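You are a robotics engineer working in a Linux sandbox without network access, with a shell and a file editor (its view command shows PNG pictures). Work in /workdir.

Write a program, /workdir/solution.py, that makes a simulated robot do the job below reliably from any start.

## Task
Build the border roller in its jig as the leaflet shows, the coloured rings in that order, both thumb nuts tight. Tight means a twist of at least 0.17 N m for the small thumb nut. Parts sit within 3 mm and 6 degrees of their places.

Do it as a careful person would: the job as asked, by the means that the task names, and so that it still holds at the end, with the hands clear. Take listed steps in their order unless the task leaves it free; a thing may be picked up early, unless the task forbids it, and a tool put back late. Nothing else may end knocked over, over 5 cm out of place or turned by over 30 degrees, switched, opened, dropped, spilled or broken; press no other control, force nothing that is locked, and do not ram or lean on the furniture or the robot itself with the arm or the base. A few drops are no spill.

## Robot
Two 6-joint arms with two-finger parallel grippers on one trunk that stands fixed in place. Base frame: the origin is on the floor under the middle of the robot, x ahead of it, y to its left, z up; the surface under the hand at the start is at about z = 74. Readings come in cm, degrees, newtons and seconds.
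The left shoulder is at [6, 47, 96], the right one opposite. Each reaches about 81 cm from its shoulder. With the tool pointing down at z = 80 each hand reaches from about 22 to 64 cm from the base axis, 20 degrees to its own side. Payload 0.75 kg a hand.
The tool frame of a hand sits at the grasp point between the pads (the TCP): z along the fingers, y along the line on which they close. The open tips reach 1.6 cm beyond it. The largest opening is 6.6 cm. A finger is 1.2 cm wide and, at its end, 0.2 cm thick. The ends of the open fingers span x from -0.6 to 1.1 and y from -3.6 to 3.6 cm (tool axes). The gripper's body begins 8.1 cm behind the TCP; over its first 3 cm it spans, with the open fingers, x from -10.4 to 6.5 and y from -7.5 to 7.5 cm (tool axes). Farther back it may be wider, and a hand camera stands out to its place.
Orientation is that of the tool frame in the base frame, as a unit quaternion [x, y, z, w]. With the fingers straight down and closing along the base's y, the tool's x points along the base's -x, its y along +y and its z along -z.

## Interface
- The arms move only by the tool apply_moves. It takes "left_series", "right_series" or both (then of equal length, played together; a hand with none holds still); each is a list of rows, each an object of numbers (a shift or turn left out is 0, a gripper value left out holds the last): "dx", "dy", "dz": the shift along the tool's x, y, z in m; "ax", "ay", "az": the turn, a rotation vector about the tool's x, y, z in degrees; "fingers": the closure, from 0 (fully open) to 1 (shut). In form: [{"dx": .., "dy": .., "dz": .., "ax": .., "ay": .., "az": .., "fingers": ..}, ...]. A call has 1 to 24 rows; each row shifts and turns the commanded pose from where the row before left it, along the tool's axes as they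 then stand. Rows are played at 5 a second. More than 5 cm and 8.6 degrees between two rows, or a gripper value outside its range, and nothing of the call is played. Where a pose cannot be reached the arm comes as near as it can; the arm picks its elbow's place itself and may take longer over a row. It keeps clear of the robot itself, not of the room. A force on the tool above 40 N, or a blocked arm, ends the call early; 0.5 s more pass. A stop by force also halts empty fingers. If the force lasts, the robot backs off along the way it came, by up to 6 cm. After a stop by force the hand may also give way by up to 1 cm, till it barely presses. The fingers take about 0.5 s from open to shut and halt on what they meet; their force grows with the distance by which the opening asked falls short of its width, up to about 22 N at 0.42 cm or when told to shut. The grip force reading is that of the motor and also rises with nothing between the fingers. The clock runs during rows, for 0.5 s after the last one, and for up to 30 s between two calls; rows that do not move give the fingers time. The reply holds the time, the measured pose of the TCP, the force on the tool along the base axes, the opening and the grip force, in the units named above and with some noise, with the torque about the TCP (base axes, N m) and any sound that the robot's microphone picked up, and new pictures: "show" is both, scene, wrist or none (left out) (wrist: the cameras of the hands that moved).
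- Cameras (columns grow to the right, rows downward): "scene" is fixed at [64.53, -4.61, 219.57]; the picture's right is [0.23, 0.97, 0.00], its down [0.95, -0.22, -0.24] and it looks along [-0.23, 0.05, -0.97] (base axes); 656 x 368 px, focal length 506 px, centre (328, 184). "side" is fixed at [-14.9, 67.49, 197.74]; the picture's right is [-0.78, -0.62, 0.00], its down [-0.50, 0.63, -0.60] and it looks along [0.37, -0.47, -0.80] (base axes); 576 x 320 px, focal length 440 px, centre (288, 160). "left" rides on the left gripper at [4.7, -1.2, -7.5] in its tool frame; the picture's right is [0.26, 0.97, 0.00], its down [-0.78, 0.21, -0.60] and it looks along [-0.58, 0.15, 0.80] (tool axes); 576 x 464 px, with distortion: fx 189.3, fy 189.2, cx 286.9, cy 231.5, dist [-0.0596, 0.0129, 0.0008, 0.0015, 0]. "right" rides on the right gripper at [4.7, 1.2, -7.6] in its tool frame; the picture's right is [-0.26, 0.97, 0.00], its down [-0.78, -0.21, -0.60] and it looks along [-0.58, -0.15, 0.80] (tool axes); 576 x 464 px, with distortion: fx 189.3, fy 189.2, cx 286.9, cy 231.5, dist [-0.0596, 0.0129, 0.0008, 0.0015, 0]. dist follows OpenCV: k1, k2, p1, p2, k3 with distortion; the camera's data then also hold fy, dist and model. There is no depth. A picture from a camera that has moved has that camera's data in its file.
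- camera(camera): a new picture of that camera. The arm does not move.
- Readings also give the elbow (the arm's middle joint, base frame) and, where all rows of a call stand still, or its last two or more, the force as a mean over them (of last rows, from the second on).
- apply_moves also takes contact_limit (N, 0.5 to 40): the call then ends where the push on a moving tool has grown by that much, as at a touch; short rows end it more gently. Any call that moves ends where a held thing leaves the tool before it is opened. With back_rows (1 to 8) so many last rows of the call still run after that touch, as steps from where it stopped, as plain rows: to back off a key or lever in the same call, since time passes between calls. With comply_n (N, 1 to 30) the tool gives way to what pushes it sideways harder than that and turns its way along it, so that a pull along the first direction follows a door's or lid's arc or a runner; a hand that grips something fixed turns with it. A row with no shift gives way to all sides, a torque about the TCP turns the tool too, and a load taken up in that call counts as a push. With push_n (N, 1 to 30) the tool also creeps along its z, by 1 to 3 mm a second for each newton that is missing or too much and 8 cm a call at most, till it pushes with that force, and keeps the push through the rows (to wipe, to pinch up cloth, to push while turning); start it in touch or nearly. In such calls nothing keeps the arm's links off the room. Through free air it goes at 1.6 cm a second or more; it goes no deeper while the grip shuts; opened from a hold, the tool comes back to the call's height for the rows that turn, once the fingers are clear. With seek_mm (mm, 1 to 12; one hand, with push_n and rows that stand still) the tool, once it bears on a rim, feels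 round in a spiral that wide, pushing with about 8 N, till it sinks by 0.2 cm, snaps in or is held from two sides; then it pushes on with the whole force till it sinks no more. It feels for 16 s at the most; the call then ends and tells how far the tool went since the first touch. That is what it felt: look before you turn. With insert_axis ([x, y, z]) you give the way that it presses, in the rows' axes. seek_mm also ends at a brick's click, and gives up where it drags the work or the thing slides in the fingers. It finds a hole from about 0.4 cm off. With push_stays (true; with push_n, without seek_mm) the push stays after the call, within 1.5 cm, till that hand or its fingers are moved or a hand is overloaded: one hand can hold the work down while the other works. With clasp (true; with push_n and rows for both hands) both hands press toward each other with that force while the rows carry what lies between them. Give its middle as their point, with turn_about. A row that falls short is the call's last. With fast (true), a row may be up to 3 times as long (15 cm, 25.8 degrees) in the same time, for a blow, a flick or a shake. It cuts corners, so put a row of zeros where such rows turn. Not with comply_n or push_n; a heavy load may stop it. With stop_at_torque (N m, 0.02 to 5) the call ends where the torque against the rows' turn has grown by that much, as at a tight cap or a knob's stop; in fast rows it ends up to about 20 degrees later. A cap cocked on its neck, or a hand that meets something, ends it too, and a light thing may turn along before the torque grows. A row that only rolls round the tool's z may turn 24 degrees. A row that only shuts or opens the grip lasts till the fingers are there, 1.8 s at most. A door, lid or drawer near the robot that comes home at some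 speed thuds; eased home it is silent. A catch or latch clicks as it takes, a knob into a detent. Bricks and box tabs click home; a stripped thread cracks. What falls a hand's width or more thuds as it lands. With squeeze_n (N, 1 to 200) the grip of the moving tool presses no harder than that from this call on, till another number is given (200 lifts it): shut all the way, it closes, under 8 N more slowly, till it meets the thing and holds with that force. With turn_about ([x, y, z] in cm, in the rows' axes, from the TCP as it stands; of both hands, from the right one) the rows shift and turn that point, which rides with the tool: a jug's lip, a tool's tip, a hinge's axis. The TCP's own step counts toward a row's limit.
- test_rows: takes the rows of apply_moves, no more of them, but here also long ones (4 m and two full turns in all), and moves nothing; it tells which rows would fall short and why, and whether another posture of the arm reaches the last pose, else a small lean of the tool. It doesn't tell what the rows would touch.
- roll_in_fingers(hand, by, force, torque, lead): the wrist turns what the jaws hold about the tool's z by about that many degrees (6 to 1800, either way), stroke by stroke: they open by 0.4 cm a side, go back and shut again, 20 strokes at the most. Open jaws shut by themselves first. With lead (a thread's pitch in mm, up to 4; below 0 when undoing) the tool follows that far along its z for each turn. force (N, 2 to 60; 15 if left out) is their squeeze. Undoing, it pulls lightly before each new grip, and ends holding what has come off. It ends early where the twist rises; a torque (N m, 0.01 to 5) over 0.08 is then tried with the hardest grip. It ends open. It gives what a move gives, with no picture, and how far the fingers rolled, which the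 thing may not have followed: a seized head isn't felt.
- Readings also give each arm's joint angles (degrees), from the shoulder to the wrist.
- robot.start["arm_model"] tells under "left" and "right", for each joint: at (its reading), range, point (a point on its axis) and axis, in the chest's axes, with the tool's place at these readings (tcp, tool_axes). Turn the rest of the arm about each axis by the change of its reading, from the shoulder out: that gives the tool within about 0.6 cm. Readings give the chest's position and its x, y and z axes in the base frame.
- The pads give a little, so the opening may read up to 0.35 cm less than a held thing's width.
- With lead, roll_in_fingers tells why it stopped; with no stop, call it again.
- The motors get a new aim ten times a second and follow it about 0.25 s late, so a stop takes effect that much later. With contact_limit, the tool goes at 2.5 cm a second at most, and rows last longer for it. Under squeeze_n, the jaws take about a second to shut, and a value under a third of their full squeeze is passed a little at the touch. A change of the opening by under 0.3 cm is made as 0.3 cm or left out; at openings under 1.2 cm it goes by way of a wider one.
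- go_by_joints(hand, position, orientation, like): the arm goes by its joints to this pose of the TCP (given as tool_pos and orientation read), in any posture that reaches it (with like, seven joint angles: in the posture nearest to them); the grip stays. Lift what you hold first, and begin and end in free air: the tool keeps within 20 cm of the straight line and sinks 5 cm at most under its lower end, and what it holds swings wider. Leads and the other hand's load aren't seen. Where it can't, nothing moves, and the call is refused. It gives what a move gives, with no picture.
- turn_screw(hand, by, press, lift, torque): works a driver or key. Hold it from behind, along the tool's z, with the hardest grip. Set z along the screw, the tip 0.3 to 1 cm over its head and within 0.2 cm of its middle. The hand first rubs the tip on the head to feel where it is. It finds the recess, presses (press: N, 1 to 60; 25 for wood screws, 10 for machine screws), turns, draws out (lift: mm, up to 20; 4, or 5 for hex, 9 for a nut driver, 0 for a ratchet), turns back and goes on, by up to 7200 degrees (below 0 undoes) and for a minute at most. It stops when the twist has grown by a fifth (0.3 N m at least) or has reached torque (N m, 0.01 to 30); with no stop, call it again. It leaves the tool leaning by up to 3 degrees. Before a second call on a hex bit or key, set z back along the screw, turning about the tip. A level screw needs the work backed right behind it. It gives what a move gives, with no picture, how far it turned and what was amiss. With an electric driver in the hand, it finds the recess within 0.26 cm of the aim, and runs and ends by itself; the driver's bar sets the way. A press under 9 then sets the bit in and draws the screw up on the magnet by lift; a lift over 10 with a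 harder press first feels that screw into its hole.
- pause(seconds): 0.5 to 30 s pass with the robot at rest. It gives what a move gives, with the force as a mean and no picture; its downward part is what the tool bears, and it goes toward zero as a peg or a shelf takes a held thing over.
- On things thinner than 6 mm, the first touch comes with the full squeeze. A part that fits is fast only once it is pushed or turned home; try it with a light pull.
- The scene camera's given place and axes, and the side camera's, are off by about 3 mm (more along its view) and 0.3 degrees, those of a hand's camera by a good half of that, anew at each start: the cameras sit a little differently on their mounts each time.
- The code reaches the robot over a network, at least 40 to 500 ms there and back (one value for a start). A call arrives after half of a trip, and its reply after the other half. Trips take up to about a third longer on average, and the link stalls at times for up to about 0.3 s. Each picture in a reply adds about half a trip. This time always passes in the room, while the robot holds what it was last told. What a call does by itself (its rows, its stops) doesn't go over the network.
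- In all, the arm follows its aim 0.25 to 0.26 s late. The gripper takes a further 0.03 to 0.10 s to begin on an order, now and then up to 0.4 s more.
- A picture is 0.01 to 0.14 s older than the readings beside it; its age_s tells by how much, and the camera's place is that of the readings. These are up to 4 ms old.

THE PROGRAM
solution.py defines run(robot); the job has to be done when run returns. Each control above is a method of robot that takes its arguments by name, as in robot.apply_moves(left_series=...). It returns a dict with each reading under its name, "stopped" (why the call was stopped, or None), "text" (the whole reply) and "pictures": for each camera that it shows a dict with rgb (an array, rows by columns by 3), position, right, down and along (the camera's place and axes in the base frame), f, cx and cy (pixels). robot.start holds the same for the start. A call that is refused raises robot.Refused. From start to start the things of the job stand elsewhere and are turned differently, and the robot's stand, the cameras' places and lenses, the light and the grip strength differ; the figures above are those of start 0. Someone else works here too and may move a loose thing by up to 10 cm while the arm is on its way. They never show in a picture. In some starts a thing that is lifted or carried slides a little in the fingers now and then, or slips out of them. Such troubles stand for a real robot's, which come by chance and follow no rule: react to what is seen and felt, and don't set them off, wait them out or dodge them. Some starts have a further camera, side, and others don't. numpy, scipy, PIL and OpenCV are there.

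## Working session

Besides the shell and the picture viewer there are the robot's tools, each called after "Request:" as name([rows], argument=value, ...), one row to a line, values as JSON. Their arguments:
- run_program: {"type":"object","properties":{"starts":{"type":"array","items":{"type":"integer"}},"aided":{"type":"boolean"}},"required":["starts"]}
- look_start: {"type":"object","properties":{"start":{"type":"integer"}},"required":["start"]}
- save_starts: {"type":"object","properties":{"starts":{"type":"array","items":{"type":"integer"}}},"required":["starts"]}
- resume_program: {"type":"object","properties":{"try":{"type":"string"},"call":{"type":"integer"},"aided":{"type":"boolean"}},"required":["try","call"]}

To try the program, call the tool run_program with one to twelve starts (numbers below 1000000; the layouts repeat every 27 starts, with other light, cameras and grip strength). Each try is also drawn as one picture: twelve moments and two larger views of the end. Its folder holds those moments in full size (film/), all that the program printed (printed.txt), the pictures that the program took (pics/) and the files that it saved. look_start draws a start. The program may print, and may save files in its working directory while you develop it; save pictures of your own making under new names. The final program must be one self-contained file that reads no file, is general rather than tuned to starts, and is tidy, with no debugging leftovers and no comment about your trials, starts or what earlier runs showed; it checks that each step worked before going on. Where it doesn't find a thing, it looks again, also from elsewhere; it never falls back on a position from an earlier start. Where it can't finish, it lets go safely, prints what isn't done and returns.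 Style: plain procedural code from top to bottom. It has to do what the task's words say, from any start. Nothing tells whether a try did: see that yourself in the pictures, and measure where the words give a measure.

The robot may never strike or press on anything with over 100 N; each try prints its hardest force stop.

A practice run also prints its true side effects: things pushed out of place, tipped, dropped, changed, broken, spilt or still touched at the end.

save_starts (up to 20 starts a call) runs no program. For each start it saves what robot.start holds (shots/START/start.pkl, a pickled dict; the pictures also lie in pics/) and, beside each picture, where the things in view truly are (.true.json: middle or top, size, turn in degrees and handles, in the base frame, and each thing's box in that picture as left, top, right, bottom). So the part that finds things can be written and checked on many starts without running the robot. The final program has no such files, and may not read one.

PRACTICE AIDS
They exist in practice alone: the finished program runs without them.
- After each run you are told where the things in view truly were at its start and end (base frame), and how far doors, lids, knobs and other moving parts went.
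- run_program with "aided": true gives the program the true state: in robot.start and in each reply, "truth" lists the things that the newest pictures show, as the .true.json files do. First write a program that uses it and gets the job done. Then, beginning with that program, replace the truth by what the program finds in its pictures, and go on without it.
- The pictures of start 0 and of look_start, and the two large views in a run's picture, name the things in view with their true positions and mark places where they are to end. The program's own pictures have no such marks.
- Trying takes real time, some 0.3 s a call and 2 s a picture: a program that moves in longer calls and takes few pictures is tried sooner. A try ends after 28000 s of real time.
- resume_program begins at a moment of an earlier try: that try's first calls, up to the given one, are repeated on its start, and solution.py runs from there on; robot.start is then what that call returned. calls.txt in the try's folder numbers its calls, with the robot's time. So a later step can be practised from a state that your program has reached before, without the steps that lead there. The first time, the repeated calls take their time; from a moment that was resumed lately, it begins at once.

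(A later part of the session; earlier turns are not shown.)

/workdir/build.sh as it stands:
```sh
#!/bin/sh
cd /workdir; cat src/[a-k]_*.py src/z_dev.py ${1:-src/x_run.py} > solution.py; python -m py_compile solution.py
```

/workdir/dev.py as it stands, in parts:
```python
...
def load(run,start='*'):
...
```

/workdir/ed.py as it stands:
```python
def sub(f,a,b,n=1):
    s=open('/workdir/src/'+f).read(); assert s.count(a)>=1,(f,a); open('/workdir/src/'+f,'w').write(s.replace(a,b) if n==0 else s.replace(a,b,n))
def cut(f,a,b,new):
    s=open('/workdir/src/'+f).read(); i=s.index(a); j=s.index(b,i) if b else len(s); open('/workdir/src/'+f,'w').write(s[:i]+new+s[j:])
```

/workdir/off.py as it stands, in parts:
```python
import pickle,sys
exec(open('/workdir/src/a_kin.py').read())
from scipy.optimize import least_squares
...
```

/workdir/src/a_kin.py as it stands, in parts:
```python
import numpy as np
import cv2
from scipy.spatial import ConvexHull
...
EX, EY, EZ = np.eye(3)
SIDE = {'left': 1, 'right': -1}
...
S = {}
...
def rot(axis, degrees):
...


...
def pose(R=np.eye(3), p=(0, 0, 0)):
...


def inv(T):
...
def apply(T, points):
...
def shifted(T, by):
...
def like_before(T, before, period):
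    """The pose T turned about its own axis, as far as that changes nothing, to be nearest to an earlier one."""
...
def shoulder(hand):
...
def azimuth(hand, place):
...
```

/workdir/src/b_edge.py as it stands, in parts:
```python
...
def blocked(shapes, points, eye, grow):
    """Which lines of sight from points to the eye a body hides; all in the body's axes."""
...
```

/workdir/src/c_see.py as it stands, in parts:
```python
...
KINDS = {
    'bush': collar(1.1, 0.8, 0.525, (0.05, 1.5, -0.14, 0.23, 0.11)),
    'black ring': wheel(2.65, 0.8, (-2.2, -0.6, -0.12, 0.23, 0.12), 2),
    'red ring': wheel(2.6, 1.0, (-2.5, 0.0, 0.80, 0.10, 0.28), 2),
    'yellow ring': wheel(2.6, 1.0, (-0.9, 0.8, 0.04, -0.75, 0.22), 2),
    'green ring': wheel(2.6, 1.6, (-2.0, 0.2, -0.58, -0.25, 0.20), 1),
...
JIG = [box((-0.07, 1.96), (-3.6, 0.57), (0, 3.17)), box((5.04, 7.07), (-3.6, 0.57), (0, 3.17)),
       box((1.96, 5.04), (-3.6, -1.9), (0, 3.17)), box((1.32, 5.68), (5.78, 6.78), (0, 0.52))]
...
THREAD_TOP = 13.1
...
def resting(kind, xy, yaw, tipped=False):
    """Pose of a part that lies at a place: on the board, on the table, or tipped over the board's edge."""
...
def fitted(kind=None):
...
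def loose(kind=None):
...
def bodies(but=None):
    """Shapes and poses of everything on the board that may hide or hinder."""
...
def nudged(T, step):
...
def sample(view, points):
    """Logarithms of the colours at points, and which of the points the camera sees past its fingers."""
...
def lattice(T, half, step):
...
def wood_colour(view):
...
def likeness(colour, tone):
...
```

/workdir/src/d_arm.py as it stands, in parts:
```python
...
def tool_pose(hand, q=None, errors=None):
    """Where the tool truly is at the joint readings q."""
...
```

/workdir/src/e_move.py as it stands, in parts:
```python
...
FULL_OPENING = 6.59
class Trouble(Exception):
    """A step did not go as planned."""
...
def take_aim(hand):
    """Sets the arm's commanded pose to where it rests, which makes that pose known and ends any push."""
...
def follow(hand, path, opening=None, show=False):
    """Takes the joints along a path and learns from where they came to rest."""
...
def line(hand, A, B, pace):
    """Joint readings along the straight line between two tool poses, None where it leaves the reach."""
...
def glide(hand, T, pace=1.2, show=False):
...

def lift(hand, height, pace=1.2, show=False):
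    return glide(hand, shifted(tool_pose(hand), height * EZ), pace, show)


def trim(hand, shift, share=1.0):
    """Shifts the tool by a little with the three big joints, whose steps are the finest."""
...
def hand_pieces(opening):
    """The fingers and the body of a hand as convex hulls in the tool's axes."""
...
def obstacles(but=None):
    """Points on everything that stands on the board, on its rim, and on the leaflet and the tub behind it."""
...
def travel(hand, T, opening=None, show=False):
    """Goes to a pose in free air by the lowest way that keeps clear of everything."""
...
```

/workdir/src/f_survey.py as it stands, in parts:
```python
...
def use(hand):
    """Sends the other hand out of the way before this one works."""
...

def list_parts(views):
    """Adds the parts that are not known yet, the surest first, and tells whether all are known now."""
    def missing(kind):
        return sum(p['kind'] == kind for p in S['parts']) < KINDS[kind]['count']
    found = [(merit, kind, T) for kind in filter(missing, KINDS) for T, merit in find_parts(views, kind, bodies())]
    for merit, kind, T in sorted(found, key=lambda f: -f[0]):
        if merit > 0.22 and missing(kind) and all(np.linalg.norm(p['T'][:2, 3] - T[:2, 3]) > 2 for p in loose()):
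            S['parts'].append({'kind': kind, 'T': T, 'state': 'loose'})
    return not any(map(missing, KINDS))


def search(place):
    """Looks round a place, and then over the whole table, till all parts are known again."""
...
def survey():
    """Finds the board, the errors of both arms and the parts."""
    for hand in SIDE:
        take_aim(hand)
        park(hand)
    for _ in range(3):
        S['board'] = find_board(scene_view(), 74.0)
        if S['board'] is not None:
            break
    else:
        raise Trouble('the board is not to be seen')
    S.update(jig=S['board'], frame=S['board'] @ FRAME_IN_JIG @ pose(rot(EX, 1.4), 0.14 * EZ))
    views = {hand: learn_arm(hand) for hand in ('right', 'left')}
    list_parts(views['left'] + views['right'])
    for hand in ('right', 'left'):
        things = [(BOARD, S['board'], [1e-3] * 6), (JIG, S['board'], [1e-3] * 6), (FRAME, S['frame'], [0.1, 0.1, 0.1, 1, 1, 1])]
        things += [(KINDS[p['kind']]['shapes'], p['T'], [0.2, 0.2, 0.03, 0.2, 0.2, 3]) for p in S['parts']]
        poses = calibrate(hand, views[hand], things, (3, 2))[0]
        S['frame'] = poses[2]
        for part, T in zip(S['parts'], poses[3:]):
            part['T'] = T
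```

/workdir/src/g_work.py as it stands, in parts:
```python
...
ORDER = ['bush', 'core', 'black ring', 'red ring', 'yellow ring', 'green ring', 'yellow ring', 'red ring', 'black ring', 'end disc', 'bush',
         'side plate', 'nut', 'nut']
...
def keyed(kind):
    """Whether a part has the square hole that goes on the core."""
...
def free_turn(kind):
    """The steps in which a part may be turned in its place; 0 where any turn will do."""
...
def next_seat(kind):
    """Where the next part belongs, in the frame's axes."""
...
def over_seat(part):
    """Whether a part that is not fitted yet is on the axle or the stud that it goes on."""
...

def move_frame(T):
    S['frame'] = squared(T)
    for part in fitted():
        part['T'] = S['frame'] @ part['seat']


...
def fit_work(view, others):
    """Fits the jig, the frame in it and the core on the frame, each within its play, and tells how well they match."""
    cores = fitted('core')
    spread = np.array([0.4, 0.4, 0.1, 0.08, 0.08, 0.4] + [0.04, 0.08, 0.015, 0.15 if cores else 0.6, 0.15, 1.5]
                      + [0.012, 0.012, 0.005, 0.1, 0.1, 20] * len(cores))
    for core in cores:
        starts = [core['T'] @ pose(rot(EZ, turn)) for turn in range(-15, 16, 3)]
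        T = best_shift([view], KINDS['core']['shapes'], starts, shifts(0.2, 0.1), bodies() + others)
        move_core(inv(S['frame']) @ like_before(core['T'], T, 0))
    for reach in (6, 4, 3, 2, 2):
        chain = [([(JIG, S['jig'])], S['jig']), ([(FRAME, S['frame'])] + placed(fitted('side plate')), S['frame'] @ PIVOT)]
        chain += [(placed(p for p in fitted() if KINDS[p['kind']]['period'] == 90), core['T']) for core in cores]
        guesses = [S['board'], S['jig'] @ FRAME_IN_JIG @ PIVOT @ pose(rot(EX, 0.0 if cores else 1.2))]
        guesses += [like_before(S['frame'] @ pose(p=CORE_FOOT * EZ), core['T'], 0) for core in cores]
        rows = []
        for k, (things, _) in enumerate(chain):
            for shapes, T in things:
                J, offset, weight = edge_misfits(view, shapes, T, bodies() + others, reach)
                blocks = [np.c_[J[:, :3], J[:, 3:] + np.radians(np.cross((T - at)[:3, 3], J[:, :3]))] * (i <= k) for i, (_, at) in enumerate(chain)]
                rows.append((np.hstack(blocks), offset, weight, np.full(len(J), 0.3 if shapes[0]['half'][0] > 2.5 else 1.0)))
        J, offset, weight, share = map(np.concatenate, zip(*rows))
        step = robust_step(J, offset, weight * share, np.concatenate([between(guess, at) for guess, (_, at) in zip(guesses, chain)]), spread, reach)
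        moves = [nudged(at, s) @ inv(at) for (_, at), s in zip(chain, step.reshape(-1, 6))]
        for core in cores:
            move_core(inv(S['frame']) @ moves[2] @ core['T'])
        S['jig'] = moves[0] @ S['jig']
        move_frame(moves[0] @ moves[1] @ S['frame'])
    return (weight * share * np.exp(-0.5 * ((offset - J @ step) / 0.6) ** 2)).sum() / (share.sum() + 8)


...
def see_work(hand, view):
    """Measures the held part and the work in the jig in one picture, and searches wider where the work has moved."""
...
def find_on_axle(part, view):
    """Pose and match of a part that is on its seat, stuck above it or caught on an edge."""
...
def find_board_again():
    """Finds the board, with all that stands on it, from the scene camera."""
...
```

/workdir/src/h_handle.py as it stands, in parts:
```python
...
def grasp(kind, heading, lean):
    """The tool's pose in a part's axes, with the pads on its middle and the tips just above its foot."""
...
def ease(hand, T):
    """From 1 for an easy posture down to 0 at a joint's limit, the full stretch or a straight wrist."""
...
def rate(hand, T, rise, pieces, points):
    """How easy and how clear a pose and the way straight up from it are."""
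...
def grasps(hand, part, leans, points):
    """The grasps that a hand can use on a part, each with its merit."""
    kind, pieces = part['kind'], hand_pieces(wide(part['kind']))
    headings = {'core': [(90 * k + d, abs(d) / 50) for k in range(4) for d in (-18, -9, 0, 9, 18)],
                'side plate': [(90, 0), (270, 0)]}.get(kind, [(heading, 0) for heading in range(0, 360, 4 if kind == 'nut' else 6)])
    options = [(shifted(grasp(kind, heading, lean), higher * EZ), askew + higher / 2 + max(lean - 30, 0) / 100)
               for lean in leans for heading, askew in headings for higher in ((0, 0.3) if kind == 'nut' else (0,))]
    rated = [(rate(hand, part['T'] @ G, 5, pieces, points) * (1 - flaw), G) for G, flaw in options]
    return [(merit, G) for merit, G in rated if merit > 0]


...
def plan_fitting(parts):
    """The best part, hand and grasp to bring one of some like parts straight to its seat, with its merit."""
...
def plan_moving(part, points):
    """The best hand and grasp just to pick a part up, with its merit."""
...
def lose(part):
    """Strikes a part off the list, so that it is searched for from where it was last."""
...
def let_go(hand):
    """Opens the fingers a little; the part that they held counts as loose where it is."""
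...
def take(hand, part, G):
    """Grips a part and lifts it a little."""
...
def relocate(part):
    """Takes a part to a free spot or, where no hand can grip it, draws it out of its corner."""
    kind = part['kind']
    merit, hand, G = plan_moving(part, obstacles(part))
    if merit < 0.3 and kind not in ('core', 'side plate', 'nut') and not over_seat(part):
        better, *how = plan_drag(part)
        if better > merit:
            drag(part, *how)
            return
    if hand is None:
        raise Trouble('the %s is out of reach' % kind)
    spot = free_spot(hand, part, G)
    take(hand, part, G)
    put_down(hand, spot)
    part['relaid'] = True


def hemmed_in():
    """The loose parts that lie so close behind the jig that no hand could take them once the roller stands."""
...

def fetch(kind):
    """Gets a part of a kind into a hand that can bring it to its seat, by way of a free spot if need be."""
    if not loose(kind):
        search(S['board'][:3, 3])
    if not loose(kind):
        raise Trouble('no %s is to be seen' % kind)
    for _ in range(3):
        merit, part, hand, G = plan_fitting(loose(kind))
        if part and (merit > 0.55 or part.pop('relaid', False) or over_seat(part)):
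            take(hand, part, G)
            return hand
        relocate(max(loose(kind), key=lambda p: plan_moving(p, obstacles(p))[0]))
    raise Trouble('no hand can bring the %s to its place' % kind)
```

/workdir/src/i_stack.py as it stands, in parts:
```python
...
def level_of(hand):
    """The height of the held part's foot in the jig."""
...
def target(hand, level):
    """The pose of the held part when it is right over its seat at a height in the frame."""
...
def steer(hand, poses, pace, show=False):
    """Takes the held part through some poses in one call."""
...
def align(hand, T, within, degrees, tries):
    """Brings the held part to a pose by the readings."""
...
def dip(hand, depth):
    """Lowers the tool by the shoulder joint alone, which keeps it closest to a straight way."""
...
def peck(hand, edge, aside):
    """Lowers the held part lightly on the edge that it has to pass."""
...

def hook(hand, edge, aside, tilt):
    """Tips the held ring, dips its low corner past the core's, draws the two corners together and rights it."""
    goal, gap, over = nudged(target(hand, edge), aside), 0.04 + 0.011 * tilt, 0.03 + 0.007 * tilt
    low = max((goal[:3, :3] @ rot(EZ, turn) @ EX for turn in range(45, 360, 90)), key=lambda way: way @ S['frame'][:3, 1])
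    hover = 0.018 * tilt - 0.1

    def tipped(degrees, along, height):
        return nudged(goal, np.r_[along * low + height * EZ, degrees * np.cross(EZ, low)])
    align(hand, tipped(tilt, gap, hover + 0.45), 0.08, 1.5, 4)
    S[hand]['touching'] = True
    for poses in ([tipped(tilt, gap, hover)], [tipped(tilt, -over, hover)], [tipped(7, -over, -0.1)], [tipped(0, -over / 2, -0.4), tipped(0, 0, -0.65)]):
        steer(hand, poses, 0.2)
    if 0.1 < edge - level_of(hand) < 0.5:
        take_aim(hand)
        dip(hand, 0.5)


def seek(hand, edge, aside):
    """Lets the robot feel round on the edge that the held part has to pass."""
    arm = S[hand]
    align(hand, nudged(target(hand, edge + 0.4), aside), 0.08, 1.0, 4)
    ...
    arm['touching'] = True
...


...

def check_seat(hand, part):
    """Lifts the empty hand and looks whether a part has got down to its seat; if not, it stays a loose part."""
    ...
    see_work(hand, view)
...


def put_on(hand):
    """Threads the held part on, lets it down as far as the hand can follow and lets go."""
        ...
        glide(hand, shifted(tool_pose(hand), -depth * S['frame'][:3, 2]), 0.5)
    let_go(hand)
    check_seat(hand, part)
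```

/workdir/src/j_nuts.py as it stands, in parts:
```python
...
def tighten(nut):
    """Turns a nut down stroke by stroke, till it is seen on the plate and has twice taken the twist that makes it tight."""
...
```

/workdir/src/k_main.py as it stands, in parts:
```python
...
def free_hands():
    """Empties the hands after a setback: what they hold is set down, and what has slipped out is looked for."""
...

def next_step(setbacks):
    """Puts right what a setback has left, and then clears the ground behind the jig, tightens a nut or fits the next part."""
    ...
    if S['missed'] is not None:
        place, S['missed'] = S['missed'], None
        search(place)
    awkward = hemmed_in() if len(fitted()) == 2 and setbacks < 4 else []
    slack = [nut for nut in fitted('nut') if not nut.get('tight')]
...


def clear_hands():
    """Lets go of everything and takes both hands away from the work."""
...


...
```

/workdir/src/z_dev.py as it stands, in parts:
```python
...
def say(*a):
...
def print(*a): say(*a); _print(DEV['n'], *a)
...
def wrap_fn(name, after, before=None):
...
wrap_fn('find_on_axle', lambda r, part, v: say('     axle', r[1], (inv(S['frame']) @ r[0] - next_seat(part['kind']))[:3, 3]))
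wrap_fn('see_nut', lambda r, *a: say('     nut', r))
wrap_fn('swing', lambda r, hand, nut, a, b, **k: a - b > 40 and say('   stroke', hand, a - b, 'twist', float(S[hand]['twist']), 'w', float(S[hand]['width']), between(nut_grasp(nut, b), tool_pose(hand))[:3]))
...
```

```bash
cd /workdir; cat > e1.py <<'EOF'
from ed import *
sub('e_move.py','''def lift(hand, height, pace=1.2, show=False):
    return glide(hand, shifted(tool_pose(hand), height * EZ), pace, show)
''','''def lift(hand, height, pace=1.2, show=False):
    """Raises the tool by a height, or as far as the arm reaches."""
    path = line(hand, tool_pose(hand), shifted(tool_pose(hand), height * EZ), pace)
    return follow(hand, list(takewhile(lambda q: q is not None, path)) or [S[hand]['q']], show=show)
''')
sub('a_kin.py','import numpy as np\n','from itertools import takewhile\n\nimport numpy as np\n')
sub('h_handle.py','''    rated = [(rate(hand, part['T'] @ G, 5, pieces, points) * (1 - flaw), G) for G, flaw in options]
''','''    sunk = resting(kind, part['T'][:2, 3], 0)[2, 3] - part['T'][2, 3]
    T = shifted(part['T'], np.clip(sunk, 0, 0.5) * (part['T'][2, 2] > 0.995) * EZ)
    rated = [(rate(hand, T @ G, 5, pieces, points) * (1 - flaw), G) for G, flaw in options]
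''')
sub('h_handle.py','''    if hand is None:
        raise Trouble('the %s is out of reach' % kind)''','''    if hand is None:
        lose(part)
        raise Trouble('the %s is out of reach' % kind)''')
cut('h_handle.py','def fetch(kind):',None,'''def fetch(kind):
    """Gets a part of a kind into a hand that can bring it to its seat, by way of a free spot if need be."""
    for _ in range(3):
        parts = on_axle(kind) or loose(kind)
        merit, part, hand, G = plan_fitting(parts)
        if part and (merit > 0.55 or part.pop('relaid', False) or over_seat(part)):
            take(hand, part, G)
            return hand
        relocate(max(parts, key=lambda p: plan_moving(p, obstacles(p))[0]))
    raise Trouble('no hand can bring the %s to its place' % kind)
''')
sub('g_work.py','''def move_frame(T):''','''def on_axle(kind):
    return [part for part in loose(kind) if over_seat(part)]


def move_frame(T):''')
cut('i_stack.py','def hook(hand','def seek(','''def tipped(T, low, degrees, along, height):
    """A pose tipped down toward a level direction, and shifted along it and upward."""
    return nudged(T, np.r_[along * low + height * EZ, degrees * np.cross(EZ, low)])


def low_corner(hand, goal, tilt):
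    """The direction of the corner that the hand can tip the held ring toward, if any; away from the frame's post is best."""
    arm = S[hand]
    pieces, points = hand_pieces(arm['width']), obstacles(arm['part'])
    ways = sorted((goal[:3, :3] @ rot(EZ, turn) @ EX for turn in range(45, 360, 90)), key=lambda way: -way @ S['frame'][:3, 1])
    merit, low = max(((min(rate(hand, tipped(goal, way, tilt, 0, 0.2) @ inv(arm['grip']), 1, pieces, points), 0.2), way) for way in ways),
                     key=lambda o: o[0])
    return low if merit > 0 else None


def hook(hand, edge, aside, tilt):
    """Tips the held ring, dips its low corner past the core's, draws the two corners together and rights it."""
    goal, gap, over, hover = nudged(target(hand, edge), aside), 0.04 + 0.011 * tilt, 0.03 + 0.007 * tilt, 0.018 * tilt - 0.1
    low = low_corner(hand, goal, tilt)
    if low is None:
        peck(hand, edge, aside)
        return
    align(hand, tipped(goal, low, tilt, gap, hover + 0.45), 0.08, 1.5, 4)
    S[hand]['touching'] = True
    for stage in ([(tilt, gap, hover)], [(tilt, -over, hover)], [(7, -over, -0.1)], [(0, -over / 2, -0.4), (0, 0, -0.65)]):
        steer(hand, [tipped(goal, low, *step) for step in stage], 0.2)
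    if 0.1 < edge - level_of(hand) < 0.5:
        take_aim(hand)
        dip(hand, 0.5)


''')
cut('i_stack.py','def check_seat(','def put_on(','''def seat_views(kind):
    """Pictures of the next seat from several sides, taken one by one as they are asked for."""
    seat = S['frame'] @ pose(p=[*next_seat(kind)[:2, 3], THREAD_TOP + 1.5])
    for hand in sorted(SIDE, key=lambda h: np.linalg.norm(seat[:3, 3] - shoulder(h))):
        for turn in (-25, 25):
            T = shifted(grasp('bush', azimuth(hand, seat[:3, 3]) + turn, 35), seat[:3, 3])
            if ease(hand, T) > 0.1:
                use(hand)
                yield travel(hand, T, FULL_OPENING, show=True)


def check_seat(part, first_views=()):
    """Looks whether a part has got down to its seat, from further sides if in doubt; if not, it stays a loose part."""
    kind, seat = part['kind'], next_seat(part['kind'])
    part['T'] = like_before(S['frame'] @ seat, part['T'], free_turn(kind))
    found = []
    for view in chain(first_views, seat_views(kind)):
        see_work(view['hand'], view)
        T, match = find_on_axle(part, view)
        found.append((match, inv(S['frame']) @ T))
        if match > 0.3 and found[-1][1][2, 3] < seat[2, 3] + 0.35:
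            break
    match, at = max(found, key=lambda f: f[0], default=(0.0, seat))
    part['T'] = S['frame'] @ at
    if match < 0.25:
        lose(part)
        raise Trouble('the %s is not on the frame' % kind)
    if at[2, 3] > seat[2, 3] + 0.35:
        part['stuck'] = True
        raise Trouble('the %s is not down on its seat' % kind)
    part.update(state='fitted', seat=seat if keyed(kind) else like_before(seat, at, free_turn(kind)))
    move_frame(S['frame'])


''')
sub('i_stack.py','''    let_go(hand)
    check_seat(hand, part)
''','''    rise = THREAD_TOP + 1.2 - level_of(hand)
    let_go(hand)
    check_seat(part, [lift(hand, max(rise, 1.0), show=True)])
''')
sub('a_kin.py','import takewhile','import chain, takewhile')
sub('g_work.py','chain = [([(JIG','links_ = [([(JIG')
EOF
python e1.py; grep -n "chain" src/g_work.py
```

```text
87:        chain += [(placed(p for p in fitted() if KINDS[p['kind']]['period'] == 90), core['T']) for core in cores]
91:        for k, (things, _) in enumerate(chain):
94:                blocks = [np.c_[J[:, :3], J[:, 3:] + np.radians(np.cross((T - at)[:3, 3], J[:, :3]))] * (i <= k) for i, (_, at) in enumerate(chain)]
97:        step = robust_step(J, offset, weight * share, np.concatenate([between(guess, at) for guess, (_, at) in zip(guesses, chain)]), spread, reach)
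98:        moves = [nudged(at, s) @ inv(at) for (_, at), s in zip(chain, step.reshape(-1, 6))]
```

```bash
cd /workdir; sed -i 's/links_ = \[/stages = [/; s/chain += /stages += /; s/enumerate(chain)/enumerate(stages)/g; s/zip(guesses, chain)/zip(guesses, stages)/; s/zip(chain, step/zip(stages, step/' src/g_work.py; grep -n "stages\|chain" src/g_work.py; cat dev.py; grep -n "axle" runs/030_start9/dev.txt | head -5
```

```text
86:        stages = [([(JIG, S['jig'])], S['jig']), ([(FRAME, S['frame'])] + placed(fitted('side plate')), S['frame'] @ PIVOT)]
87:        stages += [(placed(p for p in fitted() if KINDS[p['kind']]['period'] == 90), core['T']) for core in cores]
91:        for k, (things, _) in enumerate(stages):
94:                blocks = [np.c_[J[:, :3], J[:, 3:] + np.radians(np.cross((T - at)[:3, 3], J[:, :3]))] * (i <= k) for i, (_, at) in enumerate(stages)]
97:        step = robust_step(J, offset, weight * share, np.concatenate([between(guess, at) for guess, (_, at) in zip(guesses, stages)]), spread, reach)
98:        moves = [nudged(at, s) @ inv(at) for (_, at), s in zip(stages, step.reshape(-1, 6))]
import pickle,sys,json,glob,time
for _f in sorted(glob.glob('/workdir/src/[a-k]_*.py')): exec(compile(open(_f).read(),_f,'exec'))
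from scipy.optimize import least_squares
np.set_printoptions(linewidth=200,suppress=True,precision=2,legacy='1.25')
def save(n,im): cv2.imwrite('/workdir/v/'+n+'.png',im[:,:,::-1])
def grid(ims,cols):
    H=max(i.shape[0] for i in ims);W=max(i.shape[1] for i in ims)
    ims=[cv2.copyMakeBorder(i,0,H-i.shape[0],0,W-i.shape[1],0) for i in ims]
    while len(ims)%cols: ims.append(ims[0]*0)
    return np.vstack([np.hstack(ims[r:r+cols]) for r in range(0,len(ims),cols)])
def zoom(view,uvs,size=400,centre=None,half=None,label='',gamma=0.75):
    if not isinstance(uvs,list): uvs=[uvs]
    if centre is None or half is None: al=np.concatenate(uvs)
    if centre is None: centre=(al.min(0)+al.max(0))/2
    if half is None: half=max((al.max(0)-al.min(0)).max()/2+10,20)
    sc=size/2/half
    A=np.array([[sc,0,size/2-sc*centre[0]],[0,sc,size/2-sc*centre[1]]])
    im=cv2.warpAffine(view['rgb'],A,(size,size),flags=cv2.INTER_CUBIC)
    im=(255*(im/255.)**gamma).astype(np.uint8)
    for uv,col in zip(uvs,[(0,255,0),(255,0,255),(0,255,255),(255,255,0),(255,128,0)]*4):
        for u,v in uv@A[:,:2].T+A[:,2]:
            if abs(u)<3000 and abs(v)<3000: cv2.circle(im,(int(round(u)),int(round(v))),1,col,-1)
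    cv2.putText(im,str(label),(3,13),0,0.45,(255,255,0),1)
    return im
def load(run,start='*'):
    f=glob.glob('/workdir/runs/%03d_start%s/log.pkl'%(run,start))[0]
    st,views,log=pickle.load(open(f,'rb')); S.clear(); S.update(st)
    for v in views:
        if v['rgb'].ndim<3: v['rgb']=cv2.imdecode(v['rgb'],1)
        v['img']=cv2.GaussianBlur(v['rgb'].astype(np.float32),(0,0),0.6)
    return views,log,int(f.split('start')[1].split('/')[0])
def truth(s): return json.load(open(f'/workdir/shots/{s%27}/pics/000_scene.true.json'))['things']
16:  58  137      axle 0.63 [0.02 0.04 0.09]
41: 119  244      axle 0.67 [ 0.06  0.02 -0.09]
56: 149  310      axle 0.35 [ 0.01  0.09 -0.07]
67: 171  356      axle 0.50 [-0.01  0.06  0.04]
87: 214  434      axle 0.59 [-0.02  0.03  0.1 ]
```

```bash
cd /workdir; cat >> src/c_see.py <<'EOF'


def colour_match(view, kind, T, others):
    """How well the top of a part at a pose shows the part's colour."""
    info = KINDS[kind]
    points = lattice(pose(p=info['height'] * EZ), (3, 3), 0.12).reshape(-1, 3)
    r = np.linalg.norm(points[:, :2], axis=1)
    points = apply(T, points[(r > info['hole'] + 0.2) & (r < info['radius'] - 0.15)])
    colour, seen = sample(view, points[None])
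    for shapes, at in others:
        seen &= ~blocked(shapes, apply(inv(at), points), apply(inv(at), view['T'][:3, 3]), 0.05)
    return (likeness(colour - wood_colour(view), info['tone']) * seen).sum() / (seen.sum() + 1)
EOF
cat > t40.py <<'EOF'
from dev import *
import copy
from multiprocessing import Pool
def one(s):
    views,log,_=load(30,s)
    ns=[int(l.split()[0]) for l in open('runs/030_start%d/dev.txt'%s) if l.split()[2]=='axle']
    out=[]
    for v in views:
        if v['n'] in ns:
            S.clear(); S.update(copy.deepcopy(v['S']))
            kind=ORDER[len(fitted())]
            ps=on_axle(kind)
            if not ps: continue
            part=ps[0]; seat=next_seat(kind)
            part['T']=like_before(S['frame']@seat,part['T'],free_turn(kind))
            see_work(v['hand'],v); T,m=find_on_axle(part,v); c=colour_match(v,kind,T,bodies(part))
            at=inv(S['frame'])@T
            part.update(state='fitted',seat=seat if keyed(kind) else like_before(seat,at,free_turn(kind))); move_frame(S['frame'])
            o='%d %-12s %.2f %.2f'%(len(fitted()),kind,m,c)
            if len(fitted())<14:
                k2=ORDER[len(fitted())]; p2={'kind':k2,'T':S['frame']@next_seat(k2),'state':'loose'}; S['parts'].append(p2)
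                T,m=find_on_axle(p2,v); o+='  absent %-12s %.2f %.2f z%.1f'%(k2,m,colour_match(v,k2,T,bodies(p2)),(inv(S['frame'])@T-next_seat(k2))[2,3])
            out.append((len(fitted()),o))
    return out
with Pool(8) as p: r=p.map(one,[9,10,1,15,20,22,13])
for n,o in sorted(sum(r,[]),key=lambda x:x[0]): print(o)
EOF
OMP_NUM_THREADS=1 OPENBLAS_NUM_THREADS=1 python t40.py
```

```text
Still running in the background as job /tmp/bash_jobs.1000/5a5265417f99 (pid 7875).
```

```bash
cat /tmp/bash_jobs.1000/5a5265417f99/stdout /tmp/bash_jobs.1000/5a5265417f99/stderr | tail -100; cat /tmp/bash_jobs.1000/5a5265417f99/rc; ps aux | grep t40 | head; nproc; free -g
```

```text
agent     7915  0.0  0.0   4320  2676 ?        S    13:39   0:00 grep t40
2
               total        used        free      shared  buff/cache   available
Mem:               3           0           3           0           0           3
Swap:              0           0           0cat: /tmp/bash_jobs.1000/5a5265417f99/rc: No such file or directory
```

```bash
kill -- -$(cat /tmp/bash_jobs.1000/5a5265417f99/pid); cd /workdir; sed -i 's/^with Pool(8) as p: r=p.map(one,\(.*\))$/r=list(map(one,\1))/' t40.py; tail -3 t40.py; grep -c "def colour_match" src/c_see.py; time OMP_NUM_THREADS=1 OPENBLAS_NUM_THREADS=1 timeout 550 python t40.py
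```

```text
    return out
r=list(map(one,[9,10,1,15,20,22,13]))
for n,o in sorted(sum(r,[]),key=lambda x:x[0]): print(o)
1
1 bush         0.63 0.19  absent core         0.36 0.07 z4.4
1 bush         0.57 0.01  absent core         0.21 0.22 z-0.2
1 bush         0.57 0.10  absent core         0.13 0.30 z-0.2
1 bush         0.71 0.29  absent core         0.20 0.29 z-0.3
1 bush         0.58 0.15  absent core         0.21 0.06 z-0.5
1 bush         0.65 0.31  absent core         0.21 0.27 z0.2
1 bush         0.62 0.03  absent core         0.20 0.26 z-0.3
2 core         0.67 0.57  absent black ring   0.23 0.24 z0.1
2 core         0.52 0.52  absent black ring   0.20 0.21 z0.3
2 core         0.64 0.64  absent black ring   0.27 0.22 z0.1
2 core         0.48 0.59  absent black ring   0.32 0.20 z0.4
2 core         0.57 0.67  absent black ring   0.30 0.27 z0.4
2 core         0.49 0.60  absent black ring   0.23 0.33 z-0.2
2 core         0.43 0.58  absent black ring   0.20 0.24 z-0.3
3 black ring   0.35 0.76  absent red ring     0.25 0.00 z-0.6
3 black ring   0.36 0.48  absent red ring     0.26 0.00 z-0.5
3 black ring   0.36 0.74  absent red ring     0.22 0.00 z-0.4
3 black ring   0.38 0.74  absent red ring     0.30 0.00 z-0.4
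3 black ring   0.42 0.77  absent red ring     0.26 0.00 z-0.4
3 black ring   0.36 0.62  absent red ring     0.31 0.00 z-0.4
3 black ring   0.41 0.72  absent red ring     0.20 0.00 z-0.5
4 red ring     0.50 0.95  absent yellow ring  0.28 0.00 z-0.3
4 red ring     0.55 0.92  absent yellow ring  0.27 0.00 z-0.2
4 red ring     0.49 0.93  absent yellow ring  0.22 0.00 z-0.3
4 red ring     0.43 0.93  absent yellow ring  0.28 0.00 z-0.5
4 red ring     0.51 0.95  absent yellow ring  0.29 0.00 z-0.4
4 red ring     0.49 0.92  absent yellow ring  0.25 0.00 z-0.4
4 red ring     0.48 0.94  absent yellow ring  0.23 0.00 z-0.4
5 yellow ring  0.60 0.86  absent green ring   0.32 0.00 z-0.1
5 yellow ring  0.61 0.71  absent green ring   0.29 0.00 z-0.0
5 yellow ring  0.59 0.81  absent green ring   0.24 0.00 z-0.2
5 yellow ring  0.55 0.82  absent green ring   0.25 0.00 z-0.2
5 yellow ring  0.62 0.92  absent green ring   0.30 0.00 z-0.2
5 yellow ring  0.55 0.85  absent green ring   0.24 0.00 z-0.4
5 yellow ring  0.55 0.86  absent green ring   0.25 0.00 z-0.3
6 green ring   0.56 0.86  absent yellow ring  0.28 0.00 z-0.3
6 green ring   0.49 0.80  absent yellow ring  0.28 0.00 z2.3
6 green ring   0.49 0.89  absent yellow ring  0.29 0.00 z-0.2
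6 green ring   0.59 0.91  absent yellow ring  0.53 0.00 z-0.8
6 green ring   0.63 0.90  absent yellow ring  0.31 0.00 z-0.4
6 green ring   0.56 0.83  absent yellow ring  0.27 0.00 z-0.2
6 green ring   0.56 0.87  absent yellow ring  0.22 0.00 z-0.3
7 yellow ring  0.52 0.88  absent red ring     0.25 0.00 z-0.4
7 yellow ring  0.62 0.78  absent red ring     0.33 0.00 z0.0
7 yellow ring  0.64 0.83  absent red ring     0.23 0.00 z-0.4
7 yellow ring  0.63 0.73  absent red ring     0.28 0.00 z-0.5
7 yellow ring  0.60 0.85  absent red ring     0.31 0.00 z-0.5
7 yellow ring  0.55 0.86  absent red ring     0.23 0.00 z-0.4
7 yellow ring  0.60 0.92  absent red ring     0.31 0.00 z-0.2
8 red ring     0.59 0.92  absent black ring   0.23 0.00 z-0.5
8 red ring     0.62 0.84  absent black ring   0.32 0.01 z0.0
8 red ring     0.54 0.90  absent black ring   0.25 0.00 z-0.1
8 red ring     0.52 0.88  absent black ring   0.21 0.00 z-0.3
8 red ring     0.58 0.96  absent black ring   0.30 0.00 z-0.2
8 red ring     0.59 0.92  absent black ring   0.26 0.00 z-0.3
8 red ring     0.55 0.90  absent black ring   0.23 0.00 z-0.3
9 black ring   0.48 0.69  absent end disc     0.35 0.02 z-0.1
9 black ring   0.45 0.64  absent end disc     0.24 0.02 z-0.2
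9 black ring   0.43 0.74  absent end disc     0.35 0.02 z-0.3
9 black ring   0.45 0.84  absent end disc     0.22 0.16 z-0.4
9 black ring   0.49 0.85  absent end disc     0.26 0.06 z-0.2
9 black ring   0.49 0.65  absent end disc     0.35 0.03 z-0.2
9 black ring   0.50 0.68  absent end disc     0.27 0.02 z-0.2
10 end disc     0.76 0.83  absent bush         0.31 0.02 z0.3
10 end disc     0.74 0.47  absent bush         0.25 0.14 z0.3
10 end disc     0.76 0.70  absent bush         0.28 0.06 z0.2
10 end disc     0.86 0.74  absent bush         0.32 0.47 z-0.2
10 end disc     0.75 0.75  absent bush         0.28 0.37 z0.3
10 end disc     0.78 0.66  absent bush         0.27 0.06 z0.3
10 end disc     0.78 0.68  absent bush         0.27 0.06 z0.3
11 bush         0.56 0.10  absent side plate   0.35 0.28 z0.3
11 bush         0.59 0.17  absent side plate   0.21 0.05 z-0.1
11 bush         0.61 0.60  absent side plate   0.41 0.07 z2.3
11 bush         0.68 0.49  absent side plate   0.34 0.12 z-0.4
11 bush         0.69 0.10  absent side plate   0.36 0.01 z2.4
11 bush         0.67 0.75  absent side plate   0.46 0.08 z2.3
12 side plate   0.82 0.53  absent nut          0.26 0.00 z-0.2
12 side plate   0.80 0.64  absent nut          0.23 0.00 z-0.3
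12 side plate   0.75 0.52  absent nut          0.23 0.00 z0.1
12 side plate   0.81 0.39  absent nut          0.26 0.00 z1.1
12 side plate   0.79 0.42  absent nut          0.21 0.00 z-0.3
12 side plate   0.81 0.53  absent nut          0.22 0.01 z0.4
13 nut          0.66 0.79  absent nut          0.22 0.00 z-0.1
13 nut          0.70 0.29  absent nut          0.18 0.00 z0.4
13 nut          0.72 0.87  absent nut          0.31 0.00 z-0.3
13 nut          0.67 0.67  absent nut          0.15 0.00 z-0.2
13 nut          0.70 0.53  absent nut          0.17 0.00 z-0.4
13 nut          0.63 0.71  absent nut          0.25 0.00 z-0.3
14 nut          0.71 0.32
14 nut          0.71 0.32
14 nut          0.66 0.32
14 nut          0.70 0.67
14 nut          0.72 0.72
14 nut          0.68 0.87
real	1m3.231s
user	1m1.445s
sys	0m1.119s
```

```bash
cd /workdir; cat > e2.py <<'EOF'
from ed import *
cut('i_stack.py','def check_seat(','def put_on(','''def check_seat(part, first_views=()):
    """Looks whether a part has got down to its seat, from further sides if in doubt; if not, it stays a loose part."""
    kind, seat = part['kind'], next_seat(part['kind'])
    part['T'] = like_before(S['frame'] @ seat, part['T'], free_turn(kind))
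    found = []
    for view in chain(first_views, seat_views(kind)):
        see_work(view['hand'], view)
        T, match = find_on_axle(part, view)
        at, colour = inv(S['frame']) @ T, colour_match(view, kind, T, bodies(part)) * (kind != 'bush')
        found.append((max(0.7 * match, np.sqrt(match * colour)) * (at[2, 3] > seat[2, 3] - 0.5), at))
        if found[-1][0] > 0.38 and at[2, 3] < seat[2, 3] + 0.35:
            break
    surety, at = max(found, key=lambda f: f[0], default=(0.0, seat))
    part['T'] = S['frame'] @ at
    if surety < 0.33:
        lose(part)
        raise Trouble('the %s is not on the frame' % kind)
    if at[2, 3] > seat[2, 3] + 0.35:
        part['stuck'] = True
        raise Trouble('the %s is not down on its seat' % kind)
    part.update(state='fitted', seat=seat if keyed(kind) else like_before(seat, at, free_turn(kind)))
    move_frame(S['frame'])


''')
sub('f_survey.py','''def list_parts(views):
    """Adds the parts that are not known yet, the surest first, and tells whether all are known now."""
    def missing(kind):
        return sum(p['kind'] == kind for p in S['parts']) < KINDS[kind]['count']
''','''def missing(kind):
    return sum(p['kind'] == kind for p in S['parts']) < KINDS[kind]['count']


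def list_parts(views):
    """Adds the parts that are not known yet, the surest first, and tells whether all are known now."""
''')
sub('f_survey.py','''    list_parts(views['left'] + views['right'])
''','''    if not list_parts(views['left'] + views['right']):
        S['missed'] = S['board'][:3, 3]
''')
sub('k_main.py','''            let_go(hand)
            if part and over_seat(part):
                check_seat(hand, part)
            elif part:
                lose(part)
''','''            let_go(hand)
            if part and not over_seat(part):
                lose(part)
''')
cut('k_main.py','def next_step(','def clear_hands','''def fit_next(kind):
    """Fits a part of a kind; one that is found nowhere on the table is looked for on the axle."""
    if missing(kind):
        S['parts'].append({'kind': kind, 'T': S['frame'] @ next_seat(kind), 'state': 'loose'})
    unchecked = [part for part in on_axle(kind) if not part.pop('stuck', False)]
    if unchecked:
        check_seat(unchecked[0])
    else:
        put_on(fetch(kind))


def next_step(setbacks):
    """Puts right what a setback has left, and then clears the ground behind the jig, tightens a nut or fits the next part."""
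    free_hands()
    if S['astray']:
        find_board_again()
    if S['missed'] is not None or any(map(missing, ORDER[len(fitted()):][:1])):
        search(S['board'][:3, 3] if S['missed'] is None else S['missed'])
        S['missed'] = None
    awkward = hemmed_in() if len(fitted()) == 2 and setbacks < 4 else []
    slack = [nut for nut in fitted('nut') if not nut.get('tight')]
    if awkward:
        relocate(awkward[0])
    elif slack:
        tighten(slack[0])
    else:
        fit_next(ORDER[len(fitted())])


''')
EOF
python e2.py; ./build.sh; grep -n "CP" runs/030_start3/dev.txt | head; grep -n "CP" runs/030_start20/dev.txt | head -30; grep -n "CP" runs/030_start13/dev.txt | tail -12
```

```text
2:  20   53 CP fit the bush real 106
23:  64  154 CP fit the core real 206
43: 116  221 CP fit the core real 301
49: 119  229 CP fit the core real 308
65: 185  471 CP fit the core real 509
74: 219  598 CP fit the core real 611
83: 253  726 CP fit the core real 712
92: 287  855 CP fit the core real 817
101: 321  983 CP fit the core real 918
2:  20   59 CP fit the bush real 117
14:  46  128 CP fit the core real 177
26:  70  175 CP fit the black ring real 228
33:  80  208 CP fit the black ring real 269
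44: 100  284 CP fit the black ring real 346
55: 118  334 CP fit the black ring real 403
66: 134  377 CP fit the red ring real 456
77: 157  424 CP fit the yellow ring real 522
88: 181  476 CP fit the green ring real 586
107: 220  562 CP fit the yellow ring real 678
135: 282  680 CP fit the red ring real 839
157: 326  777 CP fit the black ring real 949
168: 351  822 CP fit the end disc real 1019
177: 364  852 CP fit the end disc real 1043
189: 379  886 CP fit the end disc real 1077
201: 397  923 CP fit the end disc real 1111
213: 415  961 CP fit the end disc real 1155
225: 433  998 CP fit the end disc real 1192
237: 447 1032 CP fit the end disc real 1227
249: 465 1069 CP fit the end disc real 1258
263: 492 1122 CP fit the bush real 1324
281: 535 1189 CP fit the side plate real 1400
292: 557 1229 CP fit the nut real 1438
306: 590 1288 CP fit the nut real 1513
351: 695 1603 CP fit the nut real 2128
362: 719 1649 CP tighten a nut real 2180
130: 243  505 CP fit the black ring real 730
147: 286  580 CP fit the end disc real 837
156: 299  609 CP fit the end disc real 860
168: 318  641 CP fit the end disc real 894
182: 346  694 CP fit the bush real 954
188: 346  694 CP fit the bush real 967
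194: 346  694 CP fit the bush real 981
200: 346  694 CP fit the bush real 995
206: 346  694 CP fit the bush real 1007
212: 346  694 CP fit the bush real 1020
218: 346  694 CP fit the bush real 1034
224: 346  694 CP fit the bush real 1047
```

```bash
cd /workdir; python - <<'EOF'
from ed import *
sub('k_main.py','''        search(S['board'][:3, 3] if S['missed'] is None else S['missed'])
        S['missed'] = None
''','''        place, S['missed'] = S['missed'], None
        search(S['board'][:3, 3] if place is None else place)
''')
sub('z_dev.py',"wrap_fn('see_nut'","wrap_fn('colour_match', lambda r, *a: say('     colour', r))\nwrap_fn('low_corner', lambda r, hand, *a: say('     low', hand, r))\nwrap_fn('see_nut'")
EOF
./build.sh; python -m pyflakes solution.py 2>/dev/null | head
```

```text
(no output)
```

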